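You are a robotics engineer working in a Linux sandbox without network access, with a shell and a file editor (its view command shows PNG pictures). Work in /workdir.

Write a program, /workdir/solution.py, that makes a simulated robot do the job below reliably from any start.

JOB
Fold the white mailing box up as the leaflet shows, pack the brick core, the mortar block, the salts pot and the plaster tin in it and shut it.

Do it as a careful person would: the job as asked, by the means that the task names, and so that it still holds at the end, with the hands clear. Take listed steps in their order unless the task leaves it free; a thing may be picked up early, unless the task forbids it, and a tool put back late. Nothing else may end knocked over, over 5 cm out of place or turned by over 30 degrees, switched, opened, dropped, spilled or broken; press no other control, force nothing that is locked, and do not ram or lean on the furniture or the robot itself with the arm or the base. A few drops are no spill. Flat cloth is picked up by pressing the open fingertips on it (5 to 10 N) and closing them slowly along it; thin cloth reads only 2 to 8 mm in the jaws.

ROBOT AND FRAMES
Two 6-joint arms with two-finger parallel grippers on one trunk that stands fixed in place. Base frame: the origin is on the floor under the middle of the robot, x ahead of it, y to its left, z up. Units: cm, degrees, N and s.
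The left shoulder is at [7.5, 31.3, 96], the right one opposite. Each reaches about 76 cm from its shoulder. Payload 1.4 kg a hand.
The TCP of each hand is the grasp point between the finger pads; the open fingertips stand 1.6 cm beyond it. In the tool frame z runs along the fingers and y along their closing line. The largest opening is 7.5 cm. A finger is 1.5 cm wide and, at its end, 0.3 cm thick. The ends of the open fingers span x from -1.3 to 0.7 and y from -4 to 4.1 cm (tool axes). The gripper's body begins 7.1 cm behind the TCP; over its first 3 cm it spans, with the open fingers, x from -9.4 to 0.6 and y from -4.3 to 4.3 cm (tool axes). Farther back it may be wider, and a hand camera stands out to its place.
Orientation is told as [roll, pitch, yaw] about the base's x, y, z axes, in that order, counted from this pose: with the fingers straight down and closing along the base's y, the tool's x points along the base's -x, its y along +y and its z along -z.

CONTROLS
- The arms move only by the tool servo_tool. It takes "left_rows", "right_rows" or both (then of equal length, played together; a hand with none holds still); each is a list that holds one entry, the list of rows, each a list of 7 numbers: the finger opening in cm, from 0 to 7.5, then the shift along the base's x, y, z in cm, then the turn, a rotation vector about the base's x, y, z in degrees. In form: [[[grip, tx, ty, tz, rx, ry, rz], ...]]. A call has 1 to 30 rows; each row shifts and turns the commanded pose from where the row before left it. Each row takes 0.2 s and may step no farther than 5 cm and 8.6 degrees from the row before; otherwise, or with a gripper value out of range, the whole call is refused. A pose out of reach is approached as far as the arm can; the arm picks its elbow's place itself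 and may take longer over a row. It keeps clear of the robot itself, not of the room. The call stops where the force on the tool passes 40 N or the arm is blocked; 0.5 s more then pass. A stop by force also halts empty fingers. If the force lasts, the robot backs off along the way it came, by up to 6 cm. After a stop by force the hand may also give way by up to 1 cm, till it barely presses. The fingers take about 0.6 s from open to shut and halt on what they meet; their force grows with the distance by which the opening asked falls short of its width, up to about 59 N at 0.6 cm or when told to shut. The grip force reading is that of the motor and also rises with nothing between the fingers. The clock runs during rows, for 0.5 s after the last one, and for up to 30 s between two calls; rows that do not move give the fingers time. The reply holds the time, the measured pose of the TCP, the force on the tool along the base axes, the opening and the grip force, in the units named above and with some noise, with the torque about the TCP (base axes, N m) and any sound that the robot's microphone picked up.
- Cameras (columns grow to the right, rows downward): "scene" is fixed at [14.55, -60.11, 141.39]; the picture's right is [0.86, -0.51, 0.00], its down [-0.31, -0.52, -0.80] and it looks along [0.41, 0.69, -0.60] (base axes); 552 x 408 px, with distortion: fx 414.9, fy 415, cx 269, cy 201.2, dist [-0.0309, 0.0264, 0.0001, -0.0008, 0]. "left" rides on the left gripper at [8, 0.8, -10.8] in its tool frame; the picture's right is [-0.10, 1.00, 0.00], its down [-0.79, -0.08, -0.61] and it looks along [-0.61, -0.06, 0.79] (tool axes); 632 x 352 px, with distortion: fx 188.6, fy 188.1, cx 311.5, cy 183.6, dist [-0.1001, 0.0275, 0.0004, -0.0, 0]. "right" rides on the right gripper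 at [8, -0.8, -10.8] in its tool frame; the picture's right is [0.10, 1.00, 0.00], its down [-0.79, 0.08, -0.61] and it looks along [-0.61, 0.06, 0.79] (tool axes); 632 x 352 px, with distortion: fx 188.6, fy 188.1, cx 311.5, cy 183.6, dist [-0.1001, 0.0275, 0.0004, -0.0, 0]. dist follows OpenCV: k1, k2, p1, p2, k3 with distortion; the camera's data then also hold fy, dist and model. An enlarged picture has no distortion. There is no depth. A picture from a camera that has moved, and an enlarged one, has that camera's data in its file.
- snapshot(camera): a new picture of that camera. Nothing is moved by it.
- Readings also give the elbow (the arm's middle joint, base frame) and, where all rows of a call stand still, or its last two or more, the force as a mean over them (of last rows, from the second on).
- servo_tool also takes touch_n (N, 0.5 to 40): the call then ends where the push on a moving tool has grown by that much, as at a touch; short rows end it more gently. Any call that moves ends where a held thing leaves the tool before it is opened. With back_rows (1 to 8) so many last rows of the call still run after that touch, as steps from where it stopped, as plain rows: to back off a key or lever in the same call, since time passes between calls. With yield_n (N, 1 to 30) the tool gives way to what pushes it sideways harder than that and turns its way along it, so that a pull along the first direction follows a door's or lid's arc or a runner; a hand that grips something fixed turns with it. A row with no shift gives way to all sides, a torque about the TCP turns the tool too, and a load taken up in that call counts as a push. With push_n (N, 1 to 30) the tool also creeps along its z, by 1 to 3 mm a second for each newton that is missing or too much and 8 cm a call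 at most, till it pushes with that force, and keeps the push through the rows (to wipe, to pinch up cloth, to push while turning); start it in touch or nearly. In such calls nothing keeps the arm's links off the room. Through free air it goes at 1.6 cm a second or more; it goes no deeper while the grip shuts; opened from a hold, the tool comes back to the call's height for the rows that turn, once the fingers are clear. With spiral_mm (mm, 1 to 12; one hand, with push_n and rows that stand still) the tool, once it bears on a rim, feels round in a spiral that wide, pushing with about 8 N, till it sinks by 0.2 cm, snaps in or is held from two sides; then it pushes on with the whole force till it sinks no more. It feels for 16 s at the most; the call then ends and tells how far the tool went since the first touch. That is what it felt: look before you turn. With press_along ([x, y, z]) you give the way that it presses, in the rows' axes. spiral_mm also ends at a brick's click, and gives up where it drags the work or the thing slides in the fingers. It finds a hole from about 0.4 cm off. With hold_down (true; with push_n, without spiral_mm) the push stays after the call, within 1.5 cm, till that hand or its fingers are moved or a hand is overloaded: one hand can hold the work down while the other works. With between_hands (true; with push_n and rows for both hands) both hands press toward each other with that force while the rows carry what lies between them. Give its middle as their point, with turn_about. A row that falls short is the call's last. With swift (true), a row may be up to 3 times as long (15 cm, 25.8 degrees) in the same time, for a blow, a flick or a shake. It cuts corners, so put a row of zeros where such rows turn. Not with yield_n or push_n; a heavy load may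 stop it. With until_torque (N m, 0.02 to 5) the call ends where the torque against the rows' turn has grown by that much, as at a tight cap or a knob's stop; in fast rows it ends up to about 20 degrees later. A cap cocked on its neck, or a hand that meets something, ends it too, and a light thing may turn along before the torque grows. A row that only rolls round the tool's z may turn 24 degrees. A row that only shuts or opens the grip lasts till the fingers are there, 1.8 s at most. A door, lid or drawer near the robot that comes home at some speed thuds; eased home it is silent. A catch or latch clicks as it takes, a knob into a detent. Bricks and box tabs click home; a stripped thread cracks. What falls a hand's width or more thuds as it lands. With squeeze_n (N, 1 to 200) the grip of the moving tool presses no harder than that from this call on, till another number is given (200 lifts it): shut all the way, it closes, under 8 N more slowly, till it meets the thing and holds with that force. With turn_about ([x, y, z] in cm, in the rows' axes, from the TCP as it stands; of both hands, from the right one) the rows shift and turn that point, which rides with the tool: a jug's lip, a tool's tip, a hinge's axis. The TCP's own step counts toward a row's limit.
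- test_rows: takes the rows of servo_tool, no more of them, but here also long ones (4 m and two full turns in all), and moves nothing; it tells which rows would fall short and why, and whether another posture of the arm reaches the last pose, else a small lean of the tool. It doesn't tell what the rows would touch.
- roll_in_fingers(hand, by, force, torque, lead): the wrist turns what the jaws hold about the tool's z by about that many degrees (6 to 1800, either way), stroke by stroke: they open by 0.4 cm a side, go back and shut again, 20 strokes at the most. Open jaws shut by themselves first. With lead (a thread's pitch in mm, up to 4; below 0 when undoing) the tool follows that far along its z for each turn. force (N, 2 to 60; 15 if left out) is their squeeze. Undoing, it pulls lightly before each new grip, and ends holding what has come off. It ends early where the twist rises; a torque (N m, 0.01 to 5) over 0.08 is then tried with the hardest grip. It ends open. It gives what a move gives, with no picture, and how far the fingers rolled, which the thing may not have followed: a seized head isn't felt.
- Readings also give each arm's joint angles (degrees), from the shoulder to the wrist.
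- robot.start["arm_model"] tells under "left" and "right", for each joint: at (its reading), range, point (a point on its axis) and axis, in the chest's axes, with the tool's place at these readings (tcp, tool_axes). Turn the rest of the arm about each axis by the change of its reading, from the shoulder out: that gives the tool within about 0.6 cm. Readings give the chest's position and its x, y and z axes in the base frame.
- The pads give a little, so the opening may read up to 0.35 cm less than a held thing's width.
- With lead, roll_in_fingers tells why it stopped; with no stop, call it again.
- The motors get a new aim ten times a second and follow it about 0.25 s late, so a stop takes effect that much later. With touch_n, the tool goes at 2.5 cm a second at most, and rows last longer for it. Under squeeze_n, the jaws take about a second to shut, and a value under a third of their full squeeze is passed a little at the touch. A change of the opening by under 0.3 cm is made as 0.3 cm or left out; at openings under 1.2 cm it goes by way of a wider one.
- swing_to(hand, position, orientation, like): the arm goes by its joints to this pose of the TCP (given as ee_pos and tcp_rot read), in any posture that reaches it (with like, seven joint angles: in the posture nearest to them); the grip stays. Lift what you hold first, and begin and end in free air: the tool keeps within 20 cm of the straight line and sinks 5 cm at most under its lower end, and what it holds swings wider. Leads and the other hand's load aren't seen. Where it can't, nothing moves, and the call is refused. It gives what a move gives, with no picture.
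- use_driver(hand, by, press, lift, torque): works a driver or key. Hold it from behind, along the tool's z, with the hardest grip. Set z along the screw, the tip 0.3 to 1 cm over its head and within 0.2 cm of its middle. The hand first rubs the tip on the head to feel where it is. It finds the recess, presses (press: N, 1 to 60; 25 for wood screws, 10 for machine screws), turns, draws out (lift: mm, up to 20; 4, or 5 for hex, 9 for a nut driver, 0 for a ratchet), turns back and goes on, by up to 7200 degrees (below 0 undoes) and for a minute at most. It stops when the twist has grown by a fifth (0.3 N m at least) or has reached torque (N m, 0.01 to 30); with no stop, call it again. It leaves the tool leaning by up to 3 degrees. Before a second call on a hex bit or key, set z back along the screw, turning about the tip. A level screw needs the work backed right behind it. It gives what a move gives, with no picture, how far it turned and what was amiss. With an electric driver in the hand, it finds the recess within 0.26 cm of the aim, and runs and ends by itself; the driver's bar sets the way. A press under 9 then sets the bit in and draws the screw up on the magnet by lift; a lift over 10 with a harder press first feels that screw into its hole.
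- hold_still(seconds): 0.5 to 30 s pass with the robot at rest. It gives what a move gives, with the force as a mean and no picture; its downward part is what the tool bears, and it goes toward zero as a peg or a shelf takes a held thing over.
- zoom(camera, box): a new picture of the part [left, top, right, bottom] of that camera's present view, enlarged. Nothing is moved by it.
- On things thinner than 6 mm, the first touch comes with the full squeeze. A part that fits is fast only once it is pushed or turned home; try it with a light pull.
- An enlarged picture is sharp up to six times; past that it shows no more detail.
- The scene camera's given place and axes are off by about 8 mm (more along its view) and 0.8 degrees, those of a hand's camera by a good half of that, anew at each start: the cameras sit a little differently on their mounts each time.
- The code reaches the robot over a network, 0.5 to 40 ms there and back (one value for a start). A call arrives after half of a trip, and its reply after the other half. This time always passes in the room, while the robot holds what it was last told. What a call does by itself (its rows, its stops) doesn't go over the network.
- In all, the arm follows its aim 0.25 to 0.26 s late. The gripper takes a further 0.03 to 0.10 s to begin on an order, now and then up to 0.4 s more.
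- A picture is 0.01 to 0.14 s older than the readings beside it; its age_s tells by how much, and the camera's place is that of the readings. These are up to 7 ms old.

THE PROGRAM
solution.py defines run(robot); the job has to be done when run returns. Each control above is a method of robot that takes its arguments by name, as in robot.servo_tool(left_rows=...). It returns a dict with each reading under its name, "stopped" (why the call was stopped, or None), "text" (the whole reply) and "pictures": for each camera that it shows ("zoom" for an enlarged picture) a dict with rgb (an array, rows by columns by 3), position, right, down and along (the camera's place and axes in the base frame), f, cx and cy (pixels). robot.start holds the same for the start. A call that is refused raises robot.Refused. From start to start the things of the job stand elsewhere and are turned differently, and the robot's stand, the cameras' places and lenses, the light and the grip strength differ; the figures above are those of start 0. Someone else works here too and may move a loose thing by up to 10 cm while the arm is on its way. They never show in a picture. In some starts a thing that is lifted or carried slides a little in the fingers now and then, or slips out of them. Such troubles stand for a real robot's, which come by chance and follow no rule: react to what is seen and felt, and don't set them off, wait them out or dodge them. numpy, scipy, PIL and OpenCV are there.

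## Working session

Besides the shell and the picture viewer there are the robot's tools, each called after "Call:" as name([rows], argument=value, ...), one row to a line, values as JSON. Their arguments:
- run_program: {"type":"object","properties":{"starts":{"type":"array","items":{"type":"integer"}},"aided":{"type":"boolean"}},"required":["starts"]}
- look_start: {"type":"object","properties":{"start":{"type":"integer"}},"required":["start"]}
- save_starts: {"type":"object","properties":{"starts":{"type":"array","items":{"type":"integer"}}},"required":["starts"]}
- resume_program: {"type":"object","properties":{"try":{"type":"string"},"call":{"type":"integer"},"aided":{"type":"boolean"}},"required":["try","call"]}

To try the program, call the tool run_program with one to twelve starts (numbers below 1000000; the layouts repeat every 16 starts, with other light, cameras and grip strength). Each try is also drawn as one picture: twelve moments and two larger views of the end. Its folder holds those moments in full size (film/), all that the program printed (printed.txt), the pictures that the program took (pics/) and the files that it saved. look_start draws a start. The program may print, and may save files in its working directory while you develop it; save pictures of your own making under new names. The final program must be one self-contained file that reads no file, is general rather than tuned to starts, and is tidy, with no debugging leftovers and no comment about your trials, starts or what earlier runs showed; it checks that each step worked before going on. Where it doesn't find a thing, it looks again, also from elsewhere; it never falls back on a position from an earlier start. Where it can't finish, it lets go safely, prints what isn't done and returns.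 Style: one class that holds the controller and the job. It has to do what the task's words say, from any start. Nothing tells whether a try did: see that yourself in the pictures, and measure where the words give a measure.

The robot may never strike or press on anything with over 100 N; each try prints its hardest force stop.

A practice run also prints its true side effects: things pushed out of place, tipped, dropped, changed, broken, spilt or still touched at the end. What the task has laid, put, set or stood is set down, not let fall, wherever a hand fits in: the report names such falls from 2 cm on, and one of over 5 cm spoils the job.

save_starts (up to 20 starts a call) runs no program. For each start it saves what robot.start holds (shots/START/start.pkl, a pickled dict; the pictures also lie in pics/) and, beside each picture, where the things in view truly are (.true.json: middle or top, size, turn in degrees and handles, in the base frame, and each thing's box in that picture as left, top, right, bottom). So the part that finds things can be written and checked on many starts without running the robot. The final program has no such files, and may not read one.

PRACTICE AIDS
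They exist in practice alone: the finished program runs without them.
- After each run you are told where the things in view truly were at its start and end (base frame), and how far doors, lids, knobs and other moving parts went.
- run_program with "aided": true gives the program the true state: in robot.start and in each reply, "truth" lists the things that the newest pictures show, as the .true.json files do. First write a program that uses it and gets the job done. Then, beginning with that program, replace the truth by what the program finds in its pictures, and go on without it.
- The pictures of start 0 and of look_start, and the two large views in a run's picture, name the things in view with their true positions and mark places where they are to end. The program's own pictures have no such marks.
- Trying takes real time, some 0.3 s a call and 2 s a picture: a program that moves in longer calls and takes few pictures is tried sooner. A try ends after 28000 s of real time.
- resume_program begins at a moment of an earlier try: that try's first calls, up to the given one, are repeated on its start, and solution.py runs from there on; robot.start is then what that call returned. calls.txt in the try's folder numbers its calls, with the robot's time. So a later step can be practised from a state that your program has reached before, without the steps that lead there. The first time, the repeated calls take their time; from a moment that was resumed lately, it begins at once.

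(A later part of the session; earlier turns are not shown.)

```bash
cd /workdir; sed -n '/^== 8 roll/,/^== 11 back/p' runs/068_start80/log.txt | cut -c1-190; cat sec.py | head -40
```

```text
== 8 roll_front inner call 386 t=690 cpu=140
 c386 plan 3.5 r{place:-0.74 slant:1.7 flip:-0.52 lean:13} l{u:-3 v:4.7 heading:-77 lean:-28 effort:0.93}
   . c389 l z0.4 -0.4 0.2 0.2 F 1.3 -1.0 -11.4 g 5.91 | 
   . c390 l z0.2 -0.3 0.1 0.3 F 1.7 -1.1 -18.7 g 5.91 | 
   . c398 r z7.3 0.2 0.0 0.1 F -0.2 0.6 0.1 g 7.28 | front=58
   . c399 r z8.5 0.1 0.0 -0.1 F 0.0 1.1 0.1 g 7.28 | front=72
   . c400 r z8.5 0.1 -0.1 -0.2 F -0.2 2.8 -1.1 g 7.28 | front=95 inner=9 fe-=120 fe+=109 top=11
   . c401 r z7.9 0.0 -0.1 0.2 F 0.1 3.4 -2.7 g 7.28 | front=99 inner=12 fe-=132 s-=73 fe+=134 top=15
   . c402 r z6.7 0.1 0.3 0.4 F 0.1 1.8 -4.3 g 7.31 | front=101 fe-=139 s-=71 fe+=142 s+=73 top=28
   . c403 r z5.5 0.4 0.5 0.4 F -0.2 -0.4 -6.4 g 7.31 | fe-=129 fe+=132 top=46
   . c404 r z5.3 0.3 0.5 0.3 F -0.6 -1.5 -6.9 g 7.34 | front=99 fe+=129 top=48
   . c405 r z5.1 0.3 0.6 0.7 F -0.7 -1.7 -9.7 g 7.34 | top=50
   . c406 r z5.0 0.2 0.7 0.7 F -0.7 -2.8 -10.6 g 7.34 | top=52
   . c407 r z4.9 0.2 0.7 0.6 F -0.7 -3.3 -12.0 g 7.36 | fe-=132 fe+=131
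   . c408 r z4.7 0.2 0.9 1.3 F -0.6 -3.1 -16.8 g 7.39 | inner=14 s-=73 fe+=133 top=54
   . c409 r z4.5 0.2 0.9 1.2 F -0.5 -3.3 -18.2 g 7.39 | fe-=134
   . c410 r z4.5 0.3 0.9 1.2 F -0.4 -3.2 -19.3 g 7.39 | fe+=135 s+=75
   . c411 r z4.3 0.1 1.1 1.8 F 0.1 -2.1 -19.8 g 7.36 | fe-=136 s-=75 top=56
   . c412 r z4.3 0.2 1.1 1.8 F 0.1 -1.8 -20.6 g 7.36 | 
   . c413 r z4.3 0.3 1.1 1.8 F 0.2 -1.6 -20.8 g 7.36 | fe+=137
   . c414 r z11.2 -0.1 0.2 0.0 F 0.3 -0.4 -0.1 g 7.31 | front=56 inner=1 fe-=90 fe+=87 top=31
 c414 setback the card didn't move as it should
 c418 seen 48-3 all 399-56 front=56 top=15 inner=7 WRONG top=15/31 
== 9 roll_front inner AGAIN2 call 418 t=727 cpu=146
 c418 plan 4.0 r{place:0.68 slant:2.7 flip:-0.68 lean:33} l{u:-2.5 v:5 heading:-78 lean:-27 effort:0.92}
   . c422 l z0.4 -0.2 0.1 0.2 F 1.0 -0.7 -11.2 g 5.94 | 
   . c423 l z0.1 -0.0 -0.0 0.3 F 1.2 -0.7 -18.0 g 5.94 | 
   . c431 r z7.1 0.1 0.0 0.1 F 0.1 0.8 -0.1 g 7.31 | 
   . c432 r z7.9 -0.1 -0.0 -0.0 F 0.4 1.4 -0.6 g 7.28 | front=67
   . c433 r z6.7 0.2 -0.0 -0.4 F -0.1 1.9 -1.6 g 7.28 | front=93 inner=4 fe-=104 fe+=104 top=41
   . c434 r z6.2 0.1 -0.1 0.0 F -0.4 1.8 -2.4 g 7.28 | inner=7 fe-=108 s-=77 fe+=108 s+=77 top=48
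   . c435 r z5.7 0.2 -0.0 0.5 F -0.2 1.4 -5.2 g 7.31 | inner=9 fe-=111 fe+=111 top=55
   . c436 r z5.3 0.2 0.1 0.7 F -0.3 0.9 -8.0 g 7.31 | inner=12 fe-=113 s-=79 fe+=113 s+=80 top=58
   . c437 r z5.1 0.3 0.2 0.6 F -0.4 0.6 -9.9 g 7.31 | 
   . c438 r z5.0 0.3 0.3 0.5 F -0.6 0.1 -10.9 g 7.34 | top=60
   . c439 r z4.7 0.3 0.3 1.2 F -0.6 0.2 -15.4 g 7.34 | inner=16 fe-=115 s-=81 fe+=115
   . c440 r z4.4 0.3 0.4 1.1 F -0.7 -0.6 -17.6 g 7.34 | inner=23 s+=82 top=58
   . c441 r z4.2 0.2 0.4 1.0 F -0.8 -1.2 -19.4 g 7.34 | inner=27 top=56
   . c442 r z4.0 0.2 0.5 1.5 F -0.6 -0.4 -22.7 g 7.36 | inner=34 top=53
   . c443 r z3.9 0.2 0.5 1.5 F -0.5 -0.5 -22.1 g 7.34 | inner=36 s-=83
   . c444 r z3.8 0.2 0.5 1.4 F -0.3 -0.4 -22.9 g 7.34 | 
   . c445 r z4.1 0.2 0.4 2.1 F -0.5 2.0 -28.9 g 5.52 | inner=38 s+=84
   . c446 r z4.2 0.2 0.4 2.2 F -0.3 2.7 -27.2 g 5.52 | 
   . c447 r z4.2 0.2 0.4 2.1 F -0.3 2.7 -27.1 g 5.52 | s-=85
   . c448 r z11.1 0.0 -0.2 0.0 F -0.2 0.6 -0.8 g 7.5 | front=56 inner=18 fe-=90 fe+=87 top=33
 c448 setback the card didn't move as it should
 c452 seen 35-8 all 352-91 front=57 top=16 inner=7 WRONG top=16/33 WRONG s+=77/85 
== 10 roll_front inner AGAIN3 call 452 t=769 cpu=152
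 c452 plan 4.6 r{place:4.1 slant:-3.3 flip:-0.58 lean:22} l{u:-1.1 v:5 heading:-84 lean:-24 effort:1}
 c452 else 5.4 r{place:-1.1 slant:-25 flip:-0.79 lean:34} l{u:2.8 v:3.2 heading:-133 lean:-40 effort:0.98} SLIDE{x:-0.08 y:4.4 turn:9.8}
   . c456 l z0.3 -0.1 0.2 0.2 F 1.2 -1.1 -12.2 g 5.94 | 
   . c457 l z-0.0 -0.1 0.1 0.2 F 1.5 -1.0 -19.8 g 5.94 | 
   . c463 r z7.5 -0.0 0.2 -0.0 F -0.1 -0.5 1.8 g 7.5 | 
   . c464 r z8.3 -0.0 0.2 -0.0 F 0.1 0.4 0.8 g 7.5 | front=59
   . c465 r z7.2 0.0 0.2 -0.2 F -0.0 1.0 -0.9 g 7.5 | front=86 inner=21 fe+=89 top=39
   . c466 r z6.2 0.0 0.2 0.0 F -0.1 0.3 -1.5 g 7.5 | inner=25 top=46
   . c467 r z5.0 0.1 0.0 -0.1 F -0.4 -1.3 -2.1 g 7.5 | front=84 inner=31 top=57
   . c468 r z4.4 0.1 -0.1 -0.2 F -0.5 -1.7 -2.2 g 7.5 | front=82 inner=34 top=64
   . c469 r z3.9 0.1 -0.1 0.2 F -0.3 -1.4 -5.0 g 7.5 | inner=38
   . c470 r z2.8 0.1 -0.0 -0.0 F -0.4 -2.1 -5.5 g 7.5 | front=84 inner=47 s-=88 s+=88 top=70
   . c471 r z1.8 0.1 -0.8 -0.6 F -0.8 -1.3 -4.3 g 5.49 | front=88 inner=52 top=86
   . c472 r z2.1 0.0 -0.4 -0.4 F -0.4 -0.7 -2.5 g 5.49 | inner=46
   . c473 r z1.9 -0.1 -0.1 0.1 F -0.1 -0.4 -3.2 g 5.18 | 
   . c474 r z1.0 -0.1 0.1 -0.0 F 0.1 -0.9 -3.1 g 4.23 | inner=51 s-=90 s+=90 top=95
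   . c475 r z0.6 -0.1 -0.0 -0.2 F 0.2 -1.3 -2.5 g 2.91 | inner=61 top=97
   . c476 r z0.5 0.1 -0.1 -0.1 F -0.2 -1.9 -4.4 | front=90 inner=108 s-=88 top=72
 c477 gap 0.87 38
   . c480 r z0.4 0.2 -0.1 -0.1 F -0.0 0.0 -7.5 | at=43.8,-4.5,-20/0
 c480 rock 0 0.87 38
   . c481 r z0.4 0.4 1.6 -0.1 F 0.7 -1.9 -8.5 | inner=102 top=78 at=44.8,-3.5,-20/0
 c481 rock 12 1.1 20
   ## c482 heard: click, click
   . c482 r z0.8 0.4 3.5 0.1 F 1.6 -4.0 -9.6 | back=2 top=80 at=45.6,-1.8,-21/2
 c482 rock 24 1.7 20
   . c483 r z2.3 0.6 2.1 1.3 F 0.5 -3.4 -5.2 g 1.62 | back=7 inner=100 at=45.2,-3.1,-21/7
   . c484 r | back=0 inner=98 at=44.6,-4.2,-23/0
 c487 seen 609-27 all 609-27 
== 11 raise_back back call 487 t=833 cpu=166
 c487 plan 0.1 l{u:-0.29 v:-10 heading:76 flip:0.85}
   . c493 l z2.6 0.2 0.1 -0.1 F -0.8 0.1 1.2 g 3.92 | 
   . c498 l z2.2 -0.1 0.2 -0.4 F -0.5 0.2 1.7 | top=82 at=44.5,-4.5,-22/0
   . c499 l z4.2 -0.2 0.5 -0.8 F -1.0 -0.0 1.3 g 0.84 | back=5 at=44.7,-4.0,-23/7
   . c500 l z6.6 -0.2 0.5 -0.7 F -0.6 -0.3 0.9 g 0.87 | back=11 at=44.9,-3.5,-23/15
   . c501 l z9.0 -0.2 0.6 -0.5 F -0.3 -0.4 0.5 g 0.87 | back=18 at=45.2,-2.8,-23/25
   . c502 l z10.9 -0.1 0.4 -0.5 F -0.5 0.0 0.6 g 0.87 | back=28 at=45.5,-2.2,-22/34
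   . c503 l z12.4 0.1 0.4 -0.5 F -0.3 -0.0 0.1 g 0.87 | back=39 at=46.0,-1.4,-22/44
   . c504 l z13.7 0.0 0.3 -0.4 F 0.4 -0.3 0.0 g 0.87 | back=48 at=46.4,-0.5,-22/53
   . c505 l z14.5 0.0 0.3 -0.5 F 0.8 -0.7 -0.6 g 0.87 | back=62 at=46.9,0.5,-22/63
   . c506 l z15.2 0.2 0.2 -0.3 F 1.1 -0.8 -0.6 g 0.87 | back=71 at=47.4,1.6,-22/72
   . c508 l | back=30 at=44.7,-4.7,-22/1
   . c509 l | at=44.6,-4.8,-22/0
 c512 seen 46-5 all 190-15 back=31 lid=-1 flap=-1 
== 12 fold_wing wing+ call 512 t=875 cpu=170
 c512 plan 143.2 l{u:13 v:23 heading:-89 flip:0.74} r{u:-0.076 v:-1.9 heading:88 lean:-0.54 effort:0.86}
 c512 else 2.3 l{u:13 v:24 heading:-101 flip:-0.28} r{u:-0.55 v:-2.4 heading:83 lean:-1.9 effort:1} SLIDE{x:-1.4 y:-8.2 turn:31}
 c512 plan 0.1 r{u:-1.1 v:-10 heading:82 flip:0.8}
   . c518 r z2.6 -0.0 -0.1 -0.1 F -0.1 0.2 0.4 g 3.81 | 
   . c520 r z2.6 0.0 0.0 -0.1 F -0.1 -0.2 0.3 | back=28 at=44.6,-5.1,-23/1
   . c521 r z2.7 -0.1 -0.0 -0.0 F 0.1 0.1 -0.1 g 0.87 | at=44.0,-7.1,-15/0
   . c522 r z2.7 -0.1 -0.2 -0.0 F 0.0 0.1 0.1 g 0.87 | at=43.7,-9.3,-7/0
   . c523 r z2.7 -0.2 -0.3 0.0 F -0.1 0.1 1.0 g 0.87 | at=43.3,-11.4,1/0
   . c524 r z2.9 0.1 -0.1 0.3 F -0.4 0.1 -0.1 g 0.87 | at=43.5,-13.5,8/1
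   . c526 r | at=43.5,-13.5,8/0
 c529 seen 485-35 all 485-35 
 c529 then 1.2 l{u:13 v:24 heading:-101 flip:-0.062} r{u:-0.69 v:-2.3 heading:72 lean:-0.49 effort:1}
   . c532 r z0.1 -0.3 0.2 0.1 F 0.6 -0.4 -8.4 g 5.91 | 
   . c533 r z0.0 -0.2 0.2 0.1 F 0.8 -0.3 -15.0 g 5.91 | 
   . c538 l z8.7 -0.1 -0.1 -0.4 F 0.2 0.1 -0.1 g 6.41 | 
   . c541 l z8.8 -0.1 0.2 -0.2 F -0.0 -0.3 -0.0 | w+=23
   . c542 l z9.9 -0.1 0.1 -0.1 F -0.4 0.3 0.1 g 0.28 | back=32
   . c543 l z10.9 -0.0 0.2 -0.2 F -0.1 -0.2 -0.3 g 0.28 | w+=48
   . c544 l z11.6 -0.0 0.2 -0.2 F 0.3 -0.7 -0.6 g 0.28 | w+=75
   . c545 l z11.6 -0.1 0.2 -0.1 F 0.9 -1.4 -1.5 g 0.28 | w+=102
   . c546 l z11.0 -0.1 0.1 -0.1 F 0.8 -1.1 -1.1 g 0.28 | w+=128
   . c547 l z9.5 -0.0 0.4 -0.3 F 0.8 -1.5 -0.4 g 0.31 | flap=-11 w+=152
   . c549 l | flap=-2 w+=93
   . c550 l | w+=91
 c554 seen 4-13 all 520-107 w+=92 
 c559 seen 60-6 all 341-16 w+=92 
== 13 fold_wing wing- call 559 t=992 cpu=206
 c559 plan 4.8 l{u:-14 v:24 heading:-95 flip:0.51} r{u:0.054 v:-2.1 heading:78 lean:-0.41 effort:1}
 c559 else 1.2 l{u:-13 v:24 heading:-81 flip:0.28} r{u:-2.3 v:-1.2 heading:100 lean:-14 effort:1} SLIDE{x:3.4 y:-1.3 turn:-1.9}
 c559 plan 0.1 r{u:-1 v:-10 heading:81 flip:0.81}
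   . c564 r z2.7 -0.4 0.1 -0.0 F 0.1 -0.1 0.7 g 4.12 | back=30
   . c569 r z2.5 -0.3 -0.0 -0.2 F -0.2 -0.1 1.7 | at=43.6,-13.8,8/0
   . c570 r z2.6 -0.4 -0.1 -0.1 F 0.1 0.0 0.9 g 0.87 | at=44.3,-14.2,7/0
   . c571 r z2.5 -0.4 -0.0 -0.1 F 0.1 0.1 0.9 g 0.87 | at=45.2,-14.5,7/0
   . c572 r z2.6 -0.4 -0.0 -0.0 F 0.3 0.1 0.1 g 0.87 | at=46.0,-14.8,7/0
   . c573 r z2.6 -0.4 -0.0 -0.1 F 0.3 0.1 0.3 g 0.87 | at=46.8,-15.1,6/0
 c578 seen 520-59 all 520-59 
 c578 then 1.1 l{u:-13 v:24 heading:-82 flip:0.23} r{u:-2.2 v:-1.5 heading:98 lean:-13 effort:1}
   . c581 r z0.2 -0.4 0.1 0.1 F 0.8 -0.2 -9.1 g 6.05 | 
   . c582 r z0.1 -0.3 0.2 0.1 F 0.9 -0.3 -15.0 g 6.05 | 
   . c587 l z9.3 0.0 0.1 -0.1 F 0.6 -1.1 -0.2 g 6.33 | 
   . c591 l z9.4 -0.0 -0.0 -0.0 F -0.1 0.3 0.4 | w-=22
   . c592 l z13.6 0.0 0.4 -0.4 F -0.4 0.0 0.9 g 0.28 | back=49 w-=24
   . c593 l z14.4 0.0 0.4 -0.3 F -0.6 0.1 1.1 g 0.31 | w-=49
   . c594 l z14.9 -0.0 0.4 -0.3 F -0.4 -0.1 1.0 g 0.28 | w-=75
   . c595 l z15.0 0.0 0.3 -0.2 F -0.3 0.0 1.0 g 0.28 | w-=101 lid=2
   . c596 l z14.5 0.0 0.3 -0.2 F -0.1 -0.5 0.2 g 0.28 | w-=128
   . c597 l z13.7 0.1 0.5 -0.3 F -0.4 -0.5 1.1 g 0.34 | w-=152 flap=-9
   . c599 l | w-=94 lid=0 flap=0
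   . c600 l | back=32 w-=91
 c604 seen 52-3 all 493-262 w-=93 WRONG flap=7/0 
== 14 fold_flap flap call 604 t=1096 cpu=241
 c604 plan 0.3 l{u:-0.22 v:30 heading:-62 flip:-0.53} r{u:-1.4 v:-10 heading:85 flip:0.0067}
   . c607 r z2.5 -0.1 0.2 -0.1 F -0.0 -0.4 -3.4 | at=46.9,-15.3,6/0
   . c608 r z2.4 -0.0 0.2 -0.0 F 0.2 -0.4 -7.0 | 
   . c613 l z11.9 0.1 0.1 -0.1 F 1.1 -1.8 -1.0 g 3.95 | 
   . c616 l z12.0 -0.0 -0.1 0.0 F 0.0 0.1 -0.3 | flap=5
   . c617 l z12.7 0.0 -0.3 0.6 F 2.4 -2.2 -4.5 g 0.22 | lid=2 flap=17
   . c618 l z12.2 0.1 -0.2 0.3 F 2.0 -1.2 -3.9 g 0.22 | flap=36 at=46.9,-15.4,5/0
   . c619 l z11.6 0.1 -0.0 0.2 F 0.2 0.3 -0.3 g 0.22 | flap=55
   . c620 l z11.0 0.2 -0.0 0.2 F -0.1 0.1 0.5 g 0.22 | flap=74
   . c621 l z10.3 0.2 -0.0 0.3 F -0.2 -0.1 0.3 g 0.22 | flap=92
   . c622 l z9.2 0.1 0.1 0.3 F -1.0 -0.3 1.3 g 0.22 | flap=111
   . c624 l | lid=0 flap=67
   . c625 l | flap=65
 c629 seen 34-20 all 606-130 flap=65 
== 15 pack brick core call 629 t=1151 cpu=254
 c629 plan 1.3 l{heading:14 lean:-40 turn:-24 u:-0.14 v:0.09}
 c632 sample brick core left 0.87 70.4,39.4,-19 true 72.1,39.1,20
   . c634 l z0.3 -0.2 0.2 -0.4 F -1.6 -0.1 1.8 g 7.39 | back=30
   . c637 l z3.3 -0.1 -0.0 -0.5 F 3.4 0.1 -2.7 g 4.31 | 
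   . c642 l z0.9 -0.1 0.3 0.1 F 0.3 -0.6 -3.3 g 4.31 | 
   . c643 l z1.2 -0.0 0.1 0.1 F -0.2 0.0 -0.3 g 5.8 | at=47.0,-15.5,5/0
 c647 seen 189-69 all 189-69 
== 16 pack mortar block call 647 t=1185 cpu=262
 c647 plan 2.9 l{heading:16 lean:-30 turn:-60 u:-0.51 v:0.71}
 c649 sample mortar block left 0.78 62.2,52.7,14 true 63.8,52.3,-166
   . c653 l z0.9 0.4 0.1 0.3 F 1.8 0.6 -2.7 g 7.39 | 
   . c656 l z2.9 -0.0 -0.1 -0.7 F 0.9 0.2 -0.6 g 3.98 | 
   . c661 l z0.9 -0.3 0.5 0.2 F 1.2 -1.8 -4.8 g 3.98 | 
   . c662 l z1.2 0.2 0.1 0.3 F -0.2 -0.2 -0.3 g 5.52 | be+=89
 c666 seen 255-53 all 255-53 
== 17 pack salts pot call 666 t=1219 cpu=270
 c666 plan 1.0 r{heading:-15 lean:-24 turn:6.3 u:-0.45 v:0.38}
 c669 sample salts pot right 0.67 63.4,-23.4,-49 true 64.4,-23.9,43
   . c671 r z0.6 -0.2 -0.1 0.0 F -0.7 0.3 1.1 g 7.31 | 
   . c673 r z3.0 -0.5 -0.3 -0.6 F -2.1 0.7 4.0 g 4.17 | 
   . c678 r z0.5 -0.7 -0.1 -0.2 F 1.0 0.1 -3.6 g 4.17 | 
   . c679 r z0.6 -0.4 -0.2 -0.2 F -0.2 0.4 0.5 g 5.77 | at=47.1,-15.4,5/0
 c683 seen 456-37 all 456-37 
== 18 pack plaster tin call 683 t=1249 cpu=277
 c683 plan 2.0 r{heading:174 lean:-13 turn:150 u:0.43 v:0.29}
 c685 sample plaster tin right 0.17 26.0,3.4,-20 true 45.9,-28.8,17
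 c686 sample plaster tin left 0.03 17.9,26.8,-36 true 45.9,-28.8,17
 c687 sample plaster tin scene 0.038 16.9,13.9,50 true 45.9,-28.8,17
 c687 setback the plaster tin isn't there
 c690 seen 302-9 all 302-9 
== 19 pack plaster tin AGAIN2 call 690 t=1258 cpu=280
 c691 sample plaster tin scene 0.86 44.8,-28.3,-38 true 45.9,-28.8,17
 c691 plan 1.7 r{heading:-36 lean:-9.6 turn:6.5 u:-0.21 v:-0.12}
 c694 sample plaster tin right 0.86 44.8,-28.7,-35 true 45.9,-28.8,17
   . c696 r z0.6 -0.0 0.1 0.1 F 0.1 -0.2 -0.5 g 7.28 | 
   . c698 r z3.4 -0.2 0.1 0.0 F -0.1 -0.2 0.8 g 5.04 | 
   . c703 r z0.6 -0.5 -0.1 0.0 F 0.2 0.1 -1.8 g 5.04 | 
   . c704 r z0.7 -0.4 -0.1 -0.0 F -0.0 0.1 1.4 g 6.64 | at=47.0,-15.4,5/0
 c708 seen 550-62 all 550-62 
== 20 shut lid call 708 t=1287 cpu=286
 c708 plan 3.2 l{place:-1.7 slant:9.7 flip:0.94 lean:43} r{place:-0.76 aim:41 slant:-6.8 flip:-0.6}
   . c719 r z2.1 -0.2 0.1 -0.1 F 0.0 -0.4 0.8 | 
   . c722 l z5.4 -0.1 0.2 -0.0 F 0.4 -1.5 -0.9 | 
   . c723 l z5.9 0.3 -0.1 0.4 F 0.2 -1.6 -0.5 | back=32
   . c724 l z9.8 -0.3 0.0 -0.1 F 0.1 -1.3 -1.1 | back=44
   . c725 l z13.5 -0.0 -0.0 0.1 F 0.3 -1.7 -0.8 | back=57 lid=4
   . c726 l z14.7 0.0 0.3 -0.3 F -0.4 -1.0 -0.2 | back=70 lid=6
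   . c727 l z16.2 0.1 -0.2 0.4 F 0.2 -1.9 -0.2 | back=87 at=47.1,-15.4,5/0
   . c728 l z13.2 0.1 0.5 -0.7 F -0.1 -2.2 -1.2 | back=90 be-=90 lid=11 at=47.1,-15.5,5/0
   . c729 l z14.0 0.3 -0.1 -0.1 F -0.4 -1.9 0.5 | lid=15
   . c730 l z13.3 0.3 -0.5 1.2 F -0.2 -2.5 -1.4 | lid=27
   . c731 l z11.6 -0.1 0.0 -0.1 F -0.2 -1.9 -3.3 | lid=29 at=47.0,-15.5,5/0
   . c732 l z9.8 -0.2 -0.1 0.2 F 0.2 -1.8 -4.3 | lid=43 at=47.0,-15.5,6/0
   . c733 l z7.9 0.0 -0.3 -0.5 F -0.6 0.8 -2.2 | lid=70
   . c734 l z8.0 -0.2 0.0 -0.6 F -0.2 0.1 -0.9 | lid=65
   . c735 l z8.5 -0.2 0.2 -0.1 F 0.4 -1.3 -1.1 | lid=60
   . c736 l z6.5 -0.4 -0.1 -0.1 F 0.5 -1.0 -2.0 g 6.22 | 
   . c737 r z12.0 -0.3 0.1 -0.2 F 0.1 -0.4 0.8 | 
   . c742 l z6.6 -0.4 -0.1 -0.0 F 0.5 -1.1 -2.0 g 6.22 | flap=67
   . c742 r z11.0 -0.1 0.0 -0.0 F 0.1 -0.1 0.2 | 
   . c743 l z6.6 -0.3 -0.1 -0.0 F 0.9 -1.7 -1.6 g 6.22 | lid=62 flap=80
   . c743 r z10.5 -0.1 0.0 0.0 F 0.0 1.7 -0.6 | 
   . c744 l z6.7 -0.3 -0.0 -0.1 F 1.2 -2.4 -1.2 g 6.22 | flap=96
   . c744 r z10.5 -0.1 0.2 0.2 F -0.7 2.6 -0.7 | 
   . c745 l z6.7 -0.3 -0.0 -0.0 F 1.4 -3.1 -1.0 g 6.22 | flap=108
   . c745 r z10.1 0.1 -0.0 0.3 F -0.5 3.7 -1.9 | 
   . c746 l z6.5 -0.2 -0.1 0.6 F 2.2 -5.0 -4.2 g 6.52 | flap=111
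   . c746 r z8.3 -0.1 0.1 -0.3 F -0.6 2.7 -0.9 | 
   . c747 l z6.3 -0.1 -0.1 0.5 F 2.0 -4.4 -5.4 g 6.55 | lid=65
   . c747 r z8.4 -0.2 0.1 -0.3 F -0.5 2.7 0.3 | 
   . c748 l z4.9 -0.0 0.1 -0.1 F 1.2 -3.0 -6.3 g 6.55 | back=87 lid=82 flap=93 at=47.1,-15.4,6/0
   . c748 r z7.3 -0.0 -0.0 0.4 F -0.3 3.6 -0.3 | 
   . c749 l z4.0 0.0 0.0 -1.0 F 0.2 -0.7 -4.2 g 6.52 | s-=90 lid=94 flap=86
   . c749 r z6.9 -0.2 0.3 -0.1 F -0.3 0.6 -0.1 | 
   . c750 l z4.2 -0.0 0.1 -0.9 F 0.2 -1.1 -1.2 g 6.52 | 
   . c750 r z7.1 -0.0 0.2 0.1 F 0.2 0.8 -0.2 | 
   . c751 l z4.5 -0.0 -0.2 -0.8 F 0.1 -0.8 0.9 g 6.52 | at=47.2,-15.8,6/0
   . c751 r z7.0 0.0 0.1 0.0 F -0.0 0.8 -0.5 | 
   . c752 l z4.5 0.1 -0.3 -0.3 F -0.1 0.5 0.9 g 6.52 | 
   . c752 r z7.9 0.1 -0.4 -0.2 F -0.3 0.0 0.1 | 
   . c753 l z4.1 0.2 0.1 -0.2 F 0.2 0.6 -3.2 g 6.52 | 
   . c753 r z8.2 -0.0 -0.1 0.0 F 0.1 0.0 0.7 | 
 c759 seen 47-1 all 528-76 lid=94 flap=86 w+=92 
 c764 seen 57-0 all 251-9 lid=92 flap=86 w+=92 
== 21 end call 764 t=1368 cpu=296
LEFT 0 back=88 front=90 inner=98 be-=90 fe-=90 w-=90 s-=90 lid=95 flap=85 be+=90 fe+=90 w+=90 s+=90 top=81 at=47.2,-15.8,6/0
"""sec.py run view(u|v|z) a0 a1 b0 b1 calls... : wireframe sections from rec.pkl -> /tmp/sec.png"""
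import sys,pickle,numpy as np,cv2
import main as M
run,view=sys.argv[1:3]; a0,a1,b0,b1=map(float,sys.argv[3:7]); calls=[]
for c in sys.argv[7:]:
    if '-' in c: x,y,*st=map(int,c.split('-')); calls+=list(range(x,y+1,*st))
    else: calls.append(int(c))
recs={}
with open(f'runs/{run}/rec.pkl','rb') as f:
    try:
        while 1: r=pickle.load(f); recs[r['call']]=r
    except EOFError: pass
calls=[c for c in calls if c in recs]
cols=min(len(calls),4 if len(calls)!=6 else 3); S=min(1200/cols/(a1-a0),30)
def finger(gap,j):
    prof=[(1.6,-.65,.3),(0,-2.1,.5),(-2,-3.9,1),(-4,-6.2,1.8),(-6,-9.6,2.5)]
    rings=[np.array([(.65,j*gap/2,z),(h,j*gap/2,z),(h,j*(gap/2+t),z),(.65,j*(gap/2+t),z)]) for z,h,t in prof]
    return [np.vstack([r,r[:1]]) for r in rings[:1]+rings[-1:]]+[np.array([r[i] for r in rings]) for i in range(4)]
tiles=[]
for c in calls:
    r=recs[c]; box=r['box']; R0=M.turn(M.UP,box[5]); o=box[:3]
    im=np.full((int((b1-b0)*S),int((a1-a0)*S),3),255,np.uint8)
    def px(P):
        L=(np.asarray(P)-o)@R0; A,B={'u':(L[...,1],L[...,2]),'v':(L[...,0],L[...,2]),'z':(L[...,1],L[...,0])}[view]
        return np.int32(np.stack([(A-a0)*S,(b1-B)*S],-1)*16)
    for g in range(-40,40):
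        col=(205,)*3 if g%5==0 else (238,)*3
        cv2.line(im,(int((g-a0)*S),0),(int((g-a0)*S),2000),col); cv2.line(im,(0,int((b1-g)*S)),(2000,int((b1-g)*S)),col)
    F=M.box_frames(box)
    for k in M.CARD:
        n=M.NAMES[k]; P=np.array([(*p,0) for p in M.PANELS[n].outline])@F[0][k].T+F[1][k]
        col=(0,150,0) if 'ear' in n else (190,120,0) if 'wing' in n else (150,150,150) if 'side' in n else (0,0,0)
        cv2.polylines(im,[px(P)],True,col,1,cv2.LINE_AA,4)
    for h,(p,R,gap,Fo,wp,wR,wg) in r['hands'].items():
        for j in(1,-1):
            for L in finger(gap,j): cv2.polylines(im,[px(L@R.T+p)],False,(0,0,220) if h=='right' else (220,0,0),1,cv2.LINE_AA,4)
            cv2.circle(im,tuple(map(int,px(wp+wR@(0,j*wg/2,1.6)))),40,(200,0,200),-1,cv2.LINE_AA,4)
        t=p+1.6*R[:,2]; cv2.line(im,tuple(map(int,px(t))),tuple(map(int,px(t+Fo*.25))),(0,160,255),2,cv2.LINE_AA,4)
    cv2.putText(im,str(c),(3,14),0,.5,(0,0,0)); im[:,-1]=0; im[-1]=0
    tiles.append(im)
```

```bash
cd /workdir; cat rollsum.py; python3 rollsum.py 066_start49 066_start55 066_start56 066_start57 066_start58 066_start52 066_start63 | cut -c1-1500; diff <(sed -n '/def rolling/,/def shutting_stages/p' src_067/d_ways.py) <(sed -n '/def rolling/,/def shutting_stages/p' src/d_ways.py)
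```

```text
import sys,re
for r in sys.argv[1:]:
    L=open(f'runs/{r}/log.txt').read().split('\n'); on=False; st=dict(front=0,top=0,inner=0); st['fe+']=st['fe-']=90; out=[]
    for l in L:
        for k,v in re.findall(r'(front|top|inner|fe\+|fe-)=(-?\d+)',l.split('|')[-1]) if '|' in l else []: st[k]=int(v)
        if 'try roll' in l: on=True; out.append('\n  TRY')
        if l.startswith('== 11'): break
        m=re.search(r'slant:(\S+) flip:\S+ lean:(\d+)',l)
        if on and m and 'else' not in l: out.append(f'sl{m[1]} ln{m[2]}')
        m=re.match(r'   \. c\d+ \w z(\S+) (\S+) (\S+) (\S+) F (\S+) (\S+) (\S+)( g (\S+))?',l)
        if on and m and st['top']+st['inner']>70 and st['top']+st['inner']<172 and not 5.9<float(m[9] or 0)<6.15:
            out.append(f"[z{m[1]} {float(m[7]):.0f}N {st['front']}/{st['top']}/{st['inner']} e{max(st['fe+'],st['fe-'])}]")
        if on and 'setback' in l: out.append('SETBACK')
        if len(out)>int(__import__('os').environ.get('N',26)): break
    print(r,' '.join(out))
066_start49 
  TRY sl4.8 ln35 [z5.2 -6N 92/60/14 e99] [z3.8 -7N 86/87/14 e93] [z3.0 -8N 86/91/24 e93] [z2.2 -5N 88/97/35 e91] [z2.2 -4N 88/97/35 e91] [z2.4 -3N 88/97/31 e91] [z2.3 -4N 88/97/31 e91] [z1.3 -3N 88/97/45 e91] [z0.8 -4N 88/97/60 e91]
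066_start55 
  TRY sl-12 ln28 [z5.7 -5N 90/60/12 e94] [z5.3 -5N 90/68/12 e92] [z4.0 -7N 82/92/12 e90] [z3.7 -10N 82/87/24 e90] [z1.5 -4N 89/97/51 e90] [z1.9 0N 89/97/44 e90] [z2.4 1N 89/92/38 e90] [z3.0 -3N 87/88/38 e90] [z2.4 -4N 87/88/43 e90] [z1.3 -4N 89/97/50 e90] [z0.6 -3N 89/97/62 e90]
066_start56 
  TRY sl1.9 ln27 [z5.4 -7N 91/63/12 e97] [z3.5 -6N 89/96/12 e92] [z3.6 -3N 89/96/12 e92] [z3.7 -2N 89/96/10 e92] [z3.7 -4N 89/96/10 e92] [z3.7 -7N 89/98/14 e90] [z3.3 -9N 89/98/23 e90] [z2.2 -7N 89/98/36 e90] [z1.7 -5N 89/98/39 e90] [z0.6 -2N 89/98/45 e90] [z0.7 -2N 89/98/45 e90] [z0.7 -0N 89/98/45 e90] [z0.5 -0N 89/98/62 e90] [z0.6 -1N 89/98/60 e90]
066_start57 
  TRY sl-12 ln14 sl-2.4 ln29 [z5.6 -5N 90/58/13 e94] [z5.1 -5N 90/66/13 e94] [z4.2 -6N 90/71/23 e94] [z3.1 -6N 90/87/29 e94] [z2.3 -3N 90/98/29 e90] [z2.0 -4N 90/98/29 e90] [z1.4 -4N 90/98/42 e90] [z0.4 -3N 90/98/61 e90] [z0.4 -3N 90/98/61 e90] [z0.4 -2N 90/98/61 e90]
066_start58 
  TRY sl35 ln17 sl35 ln24 [z6.0 -4N 91/61/13 e111] [z5.8 -5N 91/63/13 e111] [z5.0 -7N 91/63/30 e108] [z3.5 -7N 91/58/57 e101] [z2.3 -3N 89/72/59 e94] [z2.6 -0N 87/72/59 e92] [z3.6 -1N 87/69/53 e92] [z3.2 -5N 87/72/56 e92] [z2.7 -4N 87/74/56 e92] [z0.9 -1N 87/85/59 e90] [z0.9 1N 87/85/59 e90] [z1.0 2N 87/85/59 e90] [z1.3 1N 89/91/67 e90]
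066_start52 
  TRY sl4.3 ln27 [z5.4 -7N 91/63/13 e98] [z4.2 -7N 91/82/13 e98] [z3.8 -9N 91/82/19 e98] [z2.6 -7N 91/98/27 e92] [z2.6 -5N 91/98/27 e92] [z2.9 -5N 91/98/25 e92] [z2.4 -5N 91/98/29 e92] [z1.0 -4N 91/98/48 e92] [z0.2 -3N 91/98/59 e90] [z0.2 -1N 91/98/59 e90] [z0.2 -0N 91/98/59 e90]
066_start63 
  TRY sl-24 ln20 [z6.4 -5N 90/58/13 e93] [z5.9 -5N 90/64/13 e93] [z4.5 -6N 90/86/13 e93] [z3.8 -6N 88/97/13 e93] [z3.1 -6N 88/97/24 e91] [z2.3 -4N 88/97/34 e91] [z1.6 -3N 88/97/46 e91] [z0.8 -3N 88/97/60 e91]
```

```bash
cd /workdir; ls runs/066_start55 | head -30; f=$(ls runs/066_start55/*.py | head -1); diff <(sed -n '/def rolling/,/def shutting_stages/p' $f) <(sed -n '/def rolling/,/def shutting_stages/p' src/d_ways.py); for r in 066_start55 066_start63 066_start49; do grep -A16 -m1 'try roll' runs/$r/log.txt | cut -c1-150; done
```

```text
calls.txt
film
film.png
log.txt
looks.pkl
pics
printed.txt
rec.pkl
solution.py
state1.pkl
state10.pkl
state11.pkl
state12.pkl
state13.pkl
state14.pkl
state15.pkl
state16.pkl
state17.pkl
state18.pkl
state19.pkl
state2.pkl
state20.pkl
state21.pkl
state3.pkl
state4.pkl
state5.pkl
state6.pkl
state7.pkl
state8.pkl
state9.pkl
23,24c23,24
<             stages += [stage for stage in ((92, 8, 2), (94, 25, 3.3), (93, 45, 3.5), (91, 65, 3.5), (88, 80, 4), (85, 88, 4.5),
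<                                            (85, 100, 5.5), (87, 112, 6), (88, 122, 6), (89, 132, 6), (90, 145, 6), (90, 157, 6),
---
>             stages += [stage for stage in ((92, 8, 2), (94, 25, 3.3), (93, 45, 3.5), (91, 65, 3.5), (89, 80, 4), (88, 88, 4.5),
>                                            (88, 100, 5.5), (88, 112, 6), (88, 122, 6), (89, 132, 6), (90, 145, 6), (90, 157, 6),
33c33
<                                 90 - np.interp(t, (0, 90, 120, 150), (1, 0.7, 0.6, 0)) * a["lean"],
---
>                                 90 - np.interp(t, (0, 80), (1, 0)) * (a["lean"] - 24) - np.interp(t, (80, 122, 132, 157), (24, 22, 19, 0)),
35c35
<                                 force * inner(min(front + t + 20 * (t > 75), 197)), front, top, t))
---
>                                 force * inner(min(front + t + 13 * (t > 75), 197)), front, top, t))
42c42
<             return ways, (a["slant"] / 40) ** 2 + ((a["lean"] - 25) / 40) ** 2 + (a["place"] / 10) ** 2
---
>             return ways, (a["slant"] / 28) ** 2 + ((a["lean"] - 25) / 40) ** 2 + (a["place"] / 10) ** 2
44c44
<         return build, dict(place=(-5, 5), slant=(-35, 35), flip=(-1, 1), lean=(10, 35))
---
>         return build, dict(place=(-5, 5), slant=(-30, 30), flip=(-1, 1), lean=(10, 35))
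 c487 try roll_front
 c487 plan 3.1 r{place:2.5 slant:-12 flip:-0.97 lean:28} l{u:-2.7 v:4.3 heading:-73 lean:-27 effort:1}
   . c490 l z0.3 -0.5 0.5 0.1 F 0.8 -1.8 -12.1 g 5.98 | 
   . c491 l z0.1 -0.5 0.5 0.1 F 0.5 -1.7 -19.2 g 5.98 | at=39.5,3.3,-11/0
 c491 holds 19 26
   . c499 r z6.0 0.2 0.3 0.0 F -0.1 -0.6 1.1 g 7.3 | front=53
   . c500 r z7.7 0.0 0.3 0.0 F 0.0 -0.3 1.6 g 7.3 | front=70
   . c501 r z7.7 -0.1 -0.4 -0.5 F -0.1 2.8 -1.4 g 7.27 | front=90 inner=12 top=14
   . c502 r z7.7 -0.1 -0.4 -0.5 F -0.1 3.0 0.5 g 7.26 | fe-=91
   . c503 r z7.8 -0.1 -0.4 -0.5 F -0.0 3.3 2.0 g 7.26 | at=39.5,3.4,-11/0
   . c504 r z7.5 -0.1 -0.5 -0.2 F 0.5 4.5 -0.1 g 7.26 | fe-=94 fe+=96 top=28
   . c505 r z6.9 0.0 -0.2 0.3 F 0.6 4.0 -1.3 g 7.27 | top=43
   . c506 r z6.0 0.1 0.2 0.4 F 0.6 1.4 -3.0 g 7.3 | top=56
   . c507 r z5.7 0.2 0.6 0.5 F 0.4 -0.1 -4.7 g 7.31 | fe+=93 top=60
   . c508 r z5.3 0.3 0.5 0.2 F -0.0 -1.2 -5.4 g 7.33 | fe-=92 fe+=90 top=68
   . c509 r z4.0 0.2 0.0 -0.1 F -0.5 -1.9 -6.6 g 7.33 | front=82 fe-=89 s-=90 top=92
   . c510 r z3.7 0.3 0.0 0.4 F -0.3 -0.8 -9.9 g 7.32 | inner=24 top=87
 c481 try roll_front
 c481 plan 3.1 r{place:-0.68 slant:-24 flip:-0.38 lean:20} l{u:-1.3 v:4.5 heading:43 lean:6 effort:0.97}
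   . c484 l z-0.0 0.0 0.4 0.0 F -0.3 -0.8 -10.7 g 5.87 | 
   . c485 l z-0.2 0.1 0.3 0.2 F -0.4 -0.6 -18.0 g 5.87 | 
 c485 holds 18 21
   . c495 r z6.6 -0.1 -0.1 0.1 F 0.8 0.9 -1.4 g 7.36 | front=54
   . c496 r z8.1 -0.2 0.1 -0.0 F 0.1 0.9 -0.2 g 7.36 | front=70
   . c497 r z8.3 -0.2 -0.6 -0.3 F 0.7 3.9 -3.0 g 7.34 | front=90 inner=11 fe+=91 top=14
   . c498 r z7.8 -0.3 -0.7 -0.2 F 1.4 4.4 -3.8 g 7.34 | inner=13 top=29
   . c499 r z7.8 -0.3 -0.6 -0.2 F 1.4 4.8 -2.4 g 7.33 | 
   . c500 r z6.9 -0.1 -0.1 -0.1 F 1.3 3.4 -2.3 g 7.34 | top=51
   . c501 r z6.4 -0.1 0.0 0.2 F 1.9 1.3 -5.0 g 7.36 | top=58
   . c502 r z5.9 -0.0 0.2 0.2 F 0.8 -0.2 -4.7 g 7.4 | fe+=93 top=64
   . c503 r z4.5 0.1 0.1 -0.3 F 0.3 -1.3 -5.7 g 7.4 | s+=89 top=86
   . c504 r z3.8 0.0 -0.1 -0.1 F 0.3 -1.3 -5.9 g 7.38 | front=88 fe+=90 top=97
   . c505 r z3.1 -0.1 -0.1 -0.2 F 0.2 -1.5 -5.6 g 5.47 | inner=24 fe-=91
   . c506 r z2.3 -0.0 0.1 -0.2 F 0.0 -1.9 -3.9 g 5.06 | inner=34
 c456 try roll_front
 c456 plan 5.2 r{place:1.2 slant:4.8 flip:-0.9 lean:35} l{u:-3 v:5 heading:-75 lean:-28 effort:0.82}
 c456 else 4.9 r{place:2.5 slant:8.2 flip:-0.39 lean:12} l{u:-1.8 v:5 heading:-80 lean:-25 effort:0.94} SLIDE{x:-3.6 y:-0.28 turn:0.93}
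   . c459 l z0.2 -0.3 0.0 0.1 F 2.0 -0.6 -10.4 g 6.0 | 
   . c460 l z-0.0 -0.1 -0.1 0.1 F 2.6 -0.5 -16.9 g 6.0 | 
 c460 holds 16 19
   . c468 r z5.8 -0.1 0.1 0.2 F 0.5 0.5 0.0 g 7.33 | 
   . c469 r z7.4 -0.2 0.1 0.1 F 0.4 0.7 0.1 g 7.33 | front=70
   . c470 r z7.9 -0.2 -0.0 -0.1 F 0.2 1.4 -0.6 g 7.31 | front=90 inner=4 top=5
   . c471 r z7.7 -0.3 -0.3 -0.1 F 0.4 3.4 -2.2 g 7.29 | front=92 inner=12 fe-=104 s-=83 fe+=106 top=14
   . c472 r z7.1 -0.3 -0.2 -0.0 F 0.7 3.1 -2.9 g 7.31 | fe-=106 fe+=108 top=30
   . c473 r z6.2 -0.2 -0.1 0.1 F 0.8 2.1 -3.8 g 7.33 | top=46
   . c474 r z5.4 -0.1 0.1 0.2 F 0.8 -0.3 -4.6 g 7.34 | fe-=101 fe+=103 top=58
   . c475 r z5.2 -0.0 0.4 0.4 F 0.8 -1.0 -6.4 g 7.34 | inner=14 fe-=99 fe+=98 top=60
   . c476 r z3.8 0.1 -0.0 -0.1 F 0.3 -2.1 -6.7 g 7.36 | front=86 fe-=93 s-=89 fe+=93 s+=89 top=87
   . c477 r z3.0 -0.0 -0.1 -0.0 F 0.1 -1.6 -7.7 g 7.34 | inner=24 fe-=91 s+=91 top=91
   . c478 r z2.2 -0.0 -0.6 -0.4 F -0.0 -1.4 -5.3 g 5.44 | front=88 inner=35 fe+=90 top=97
```

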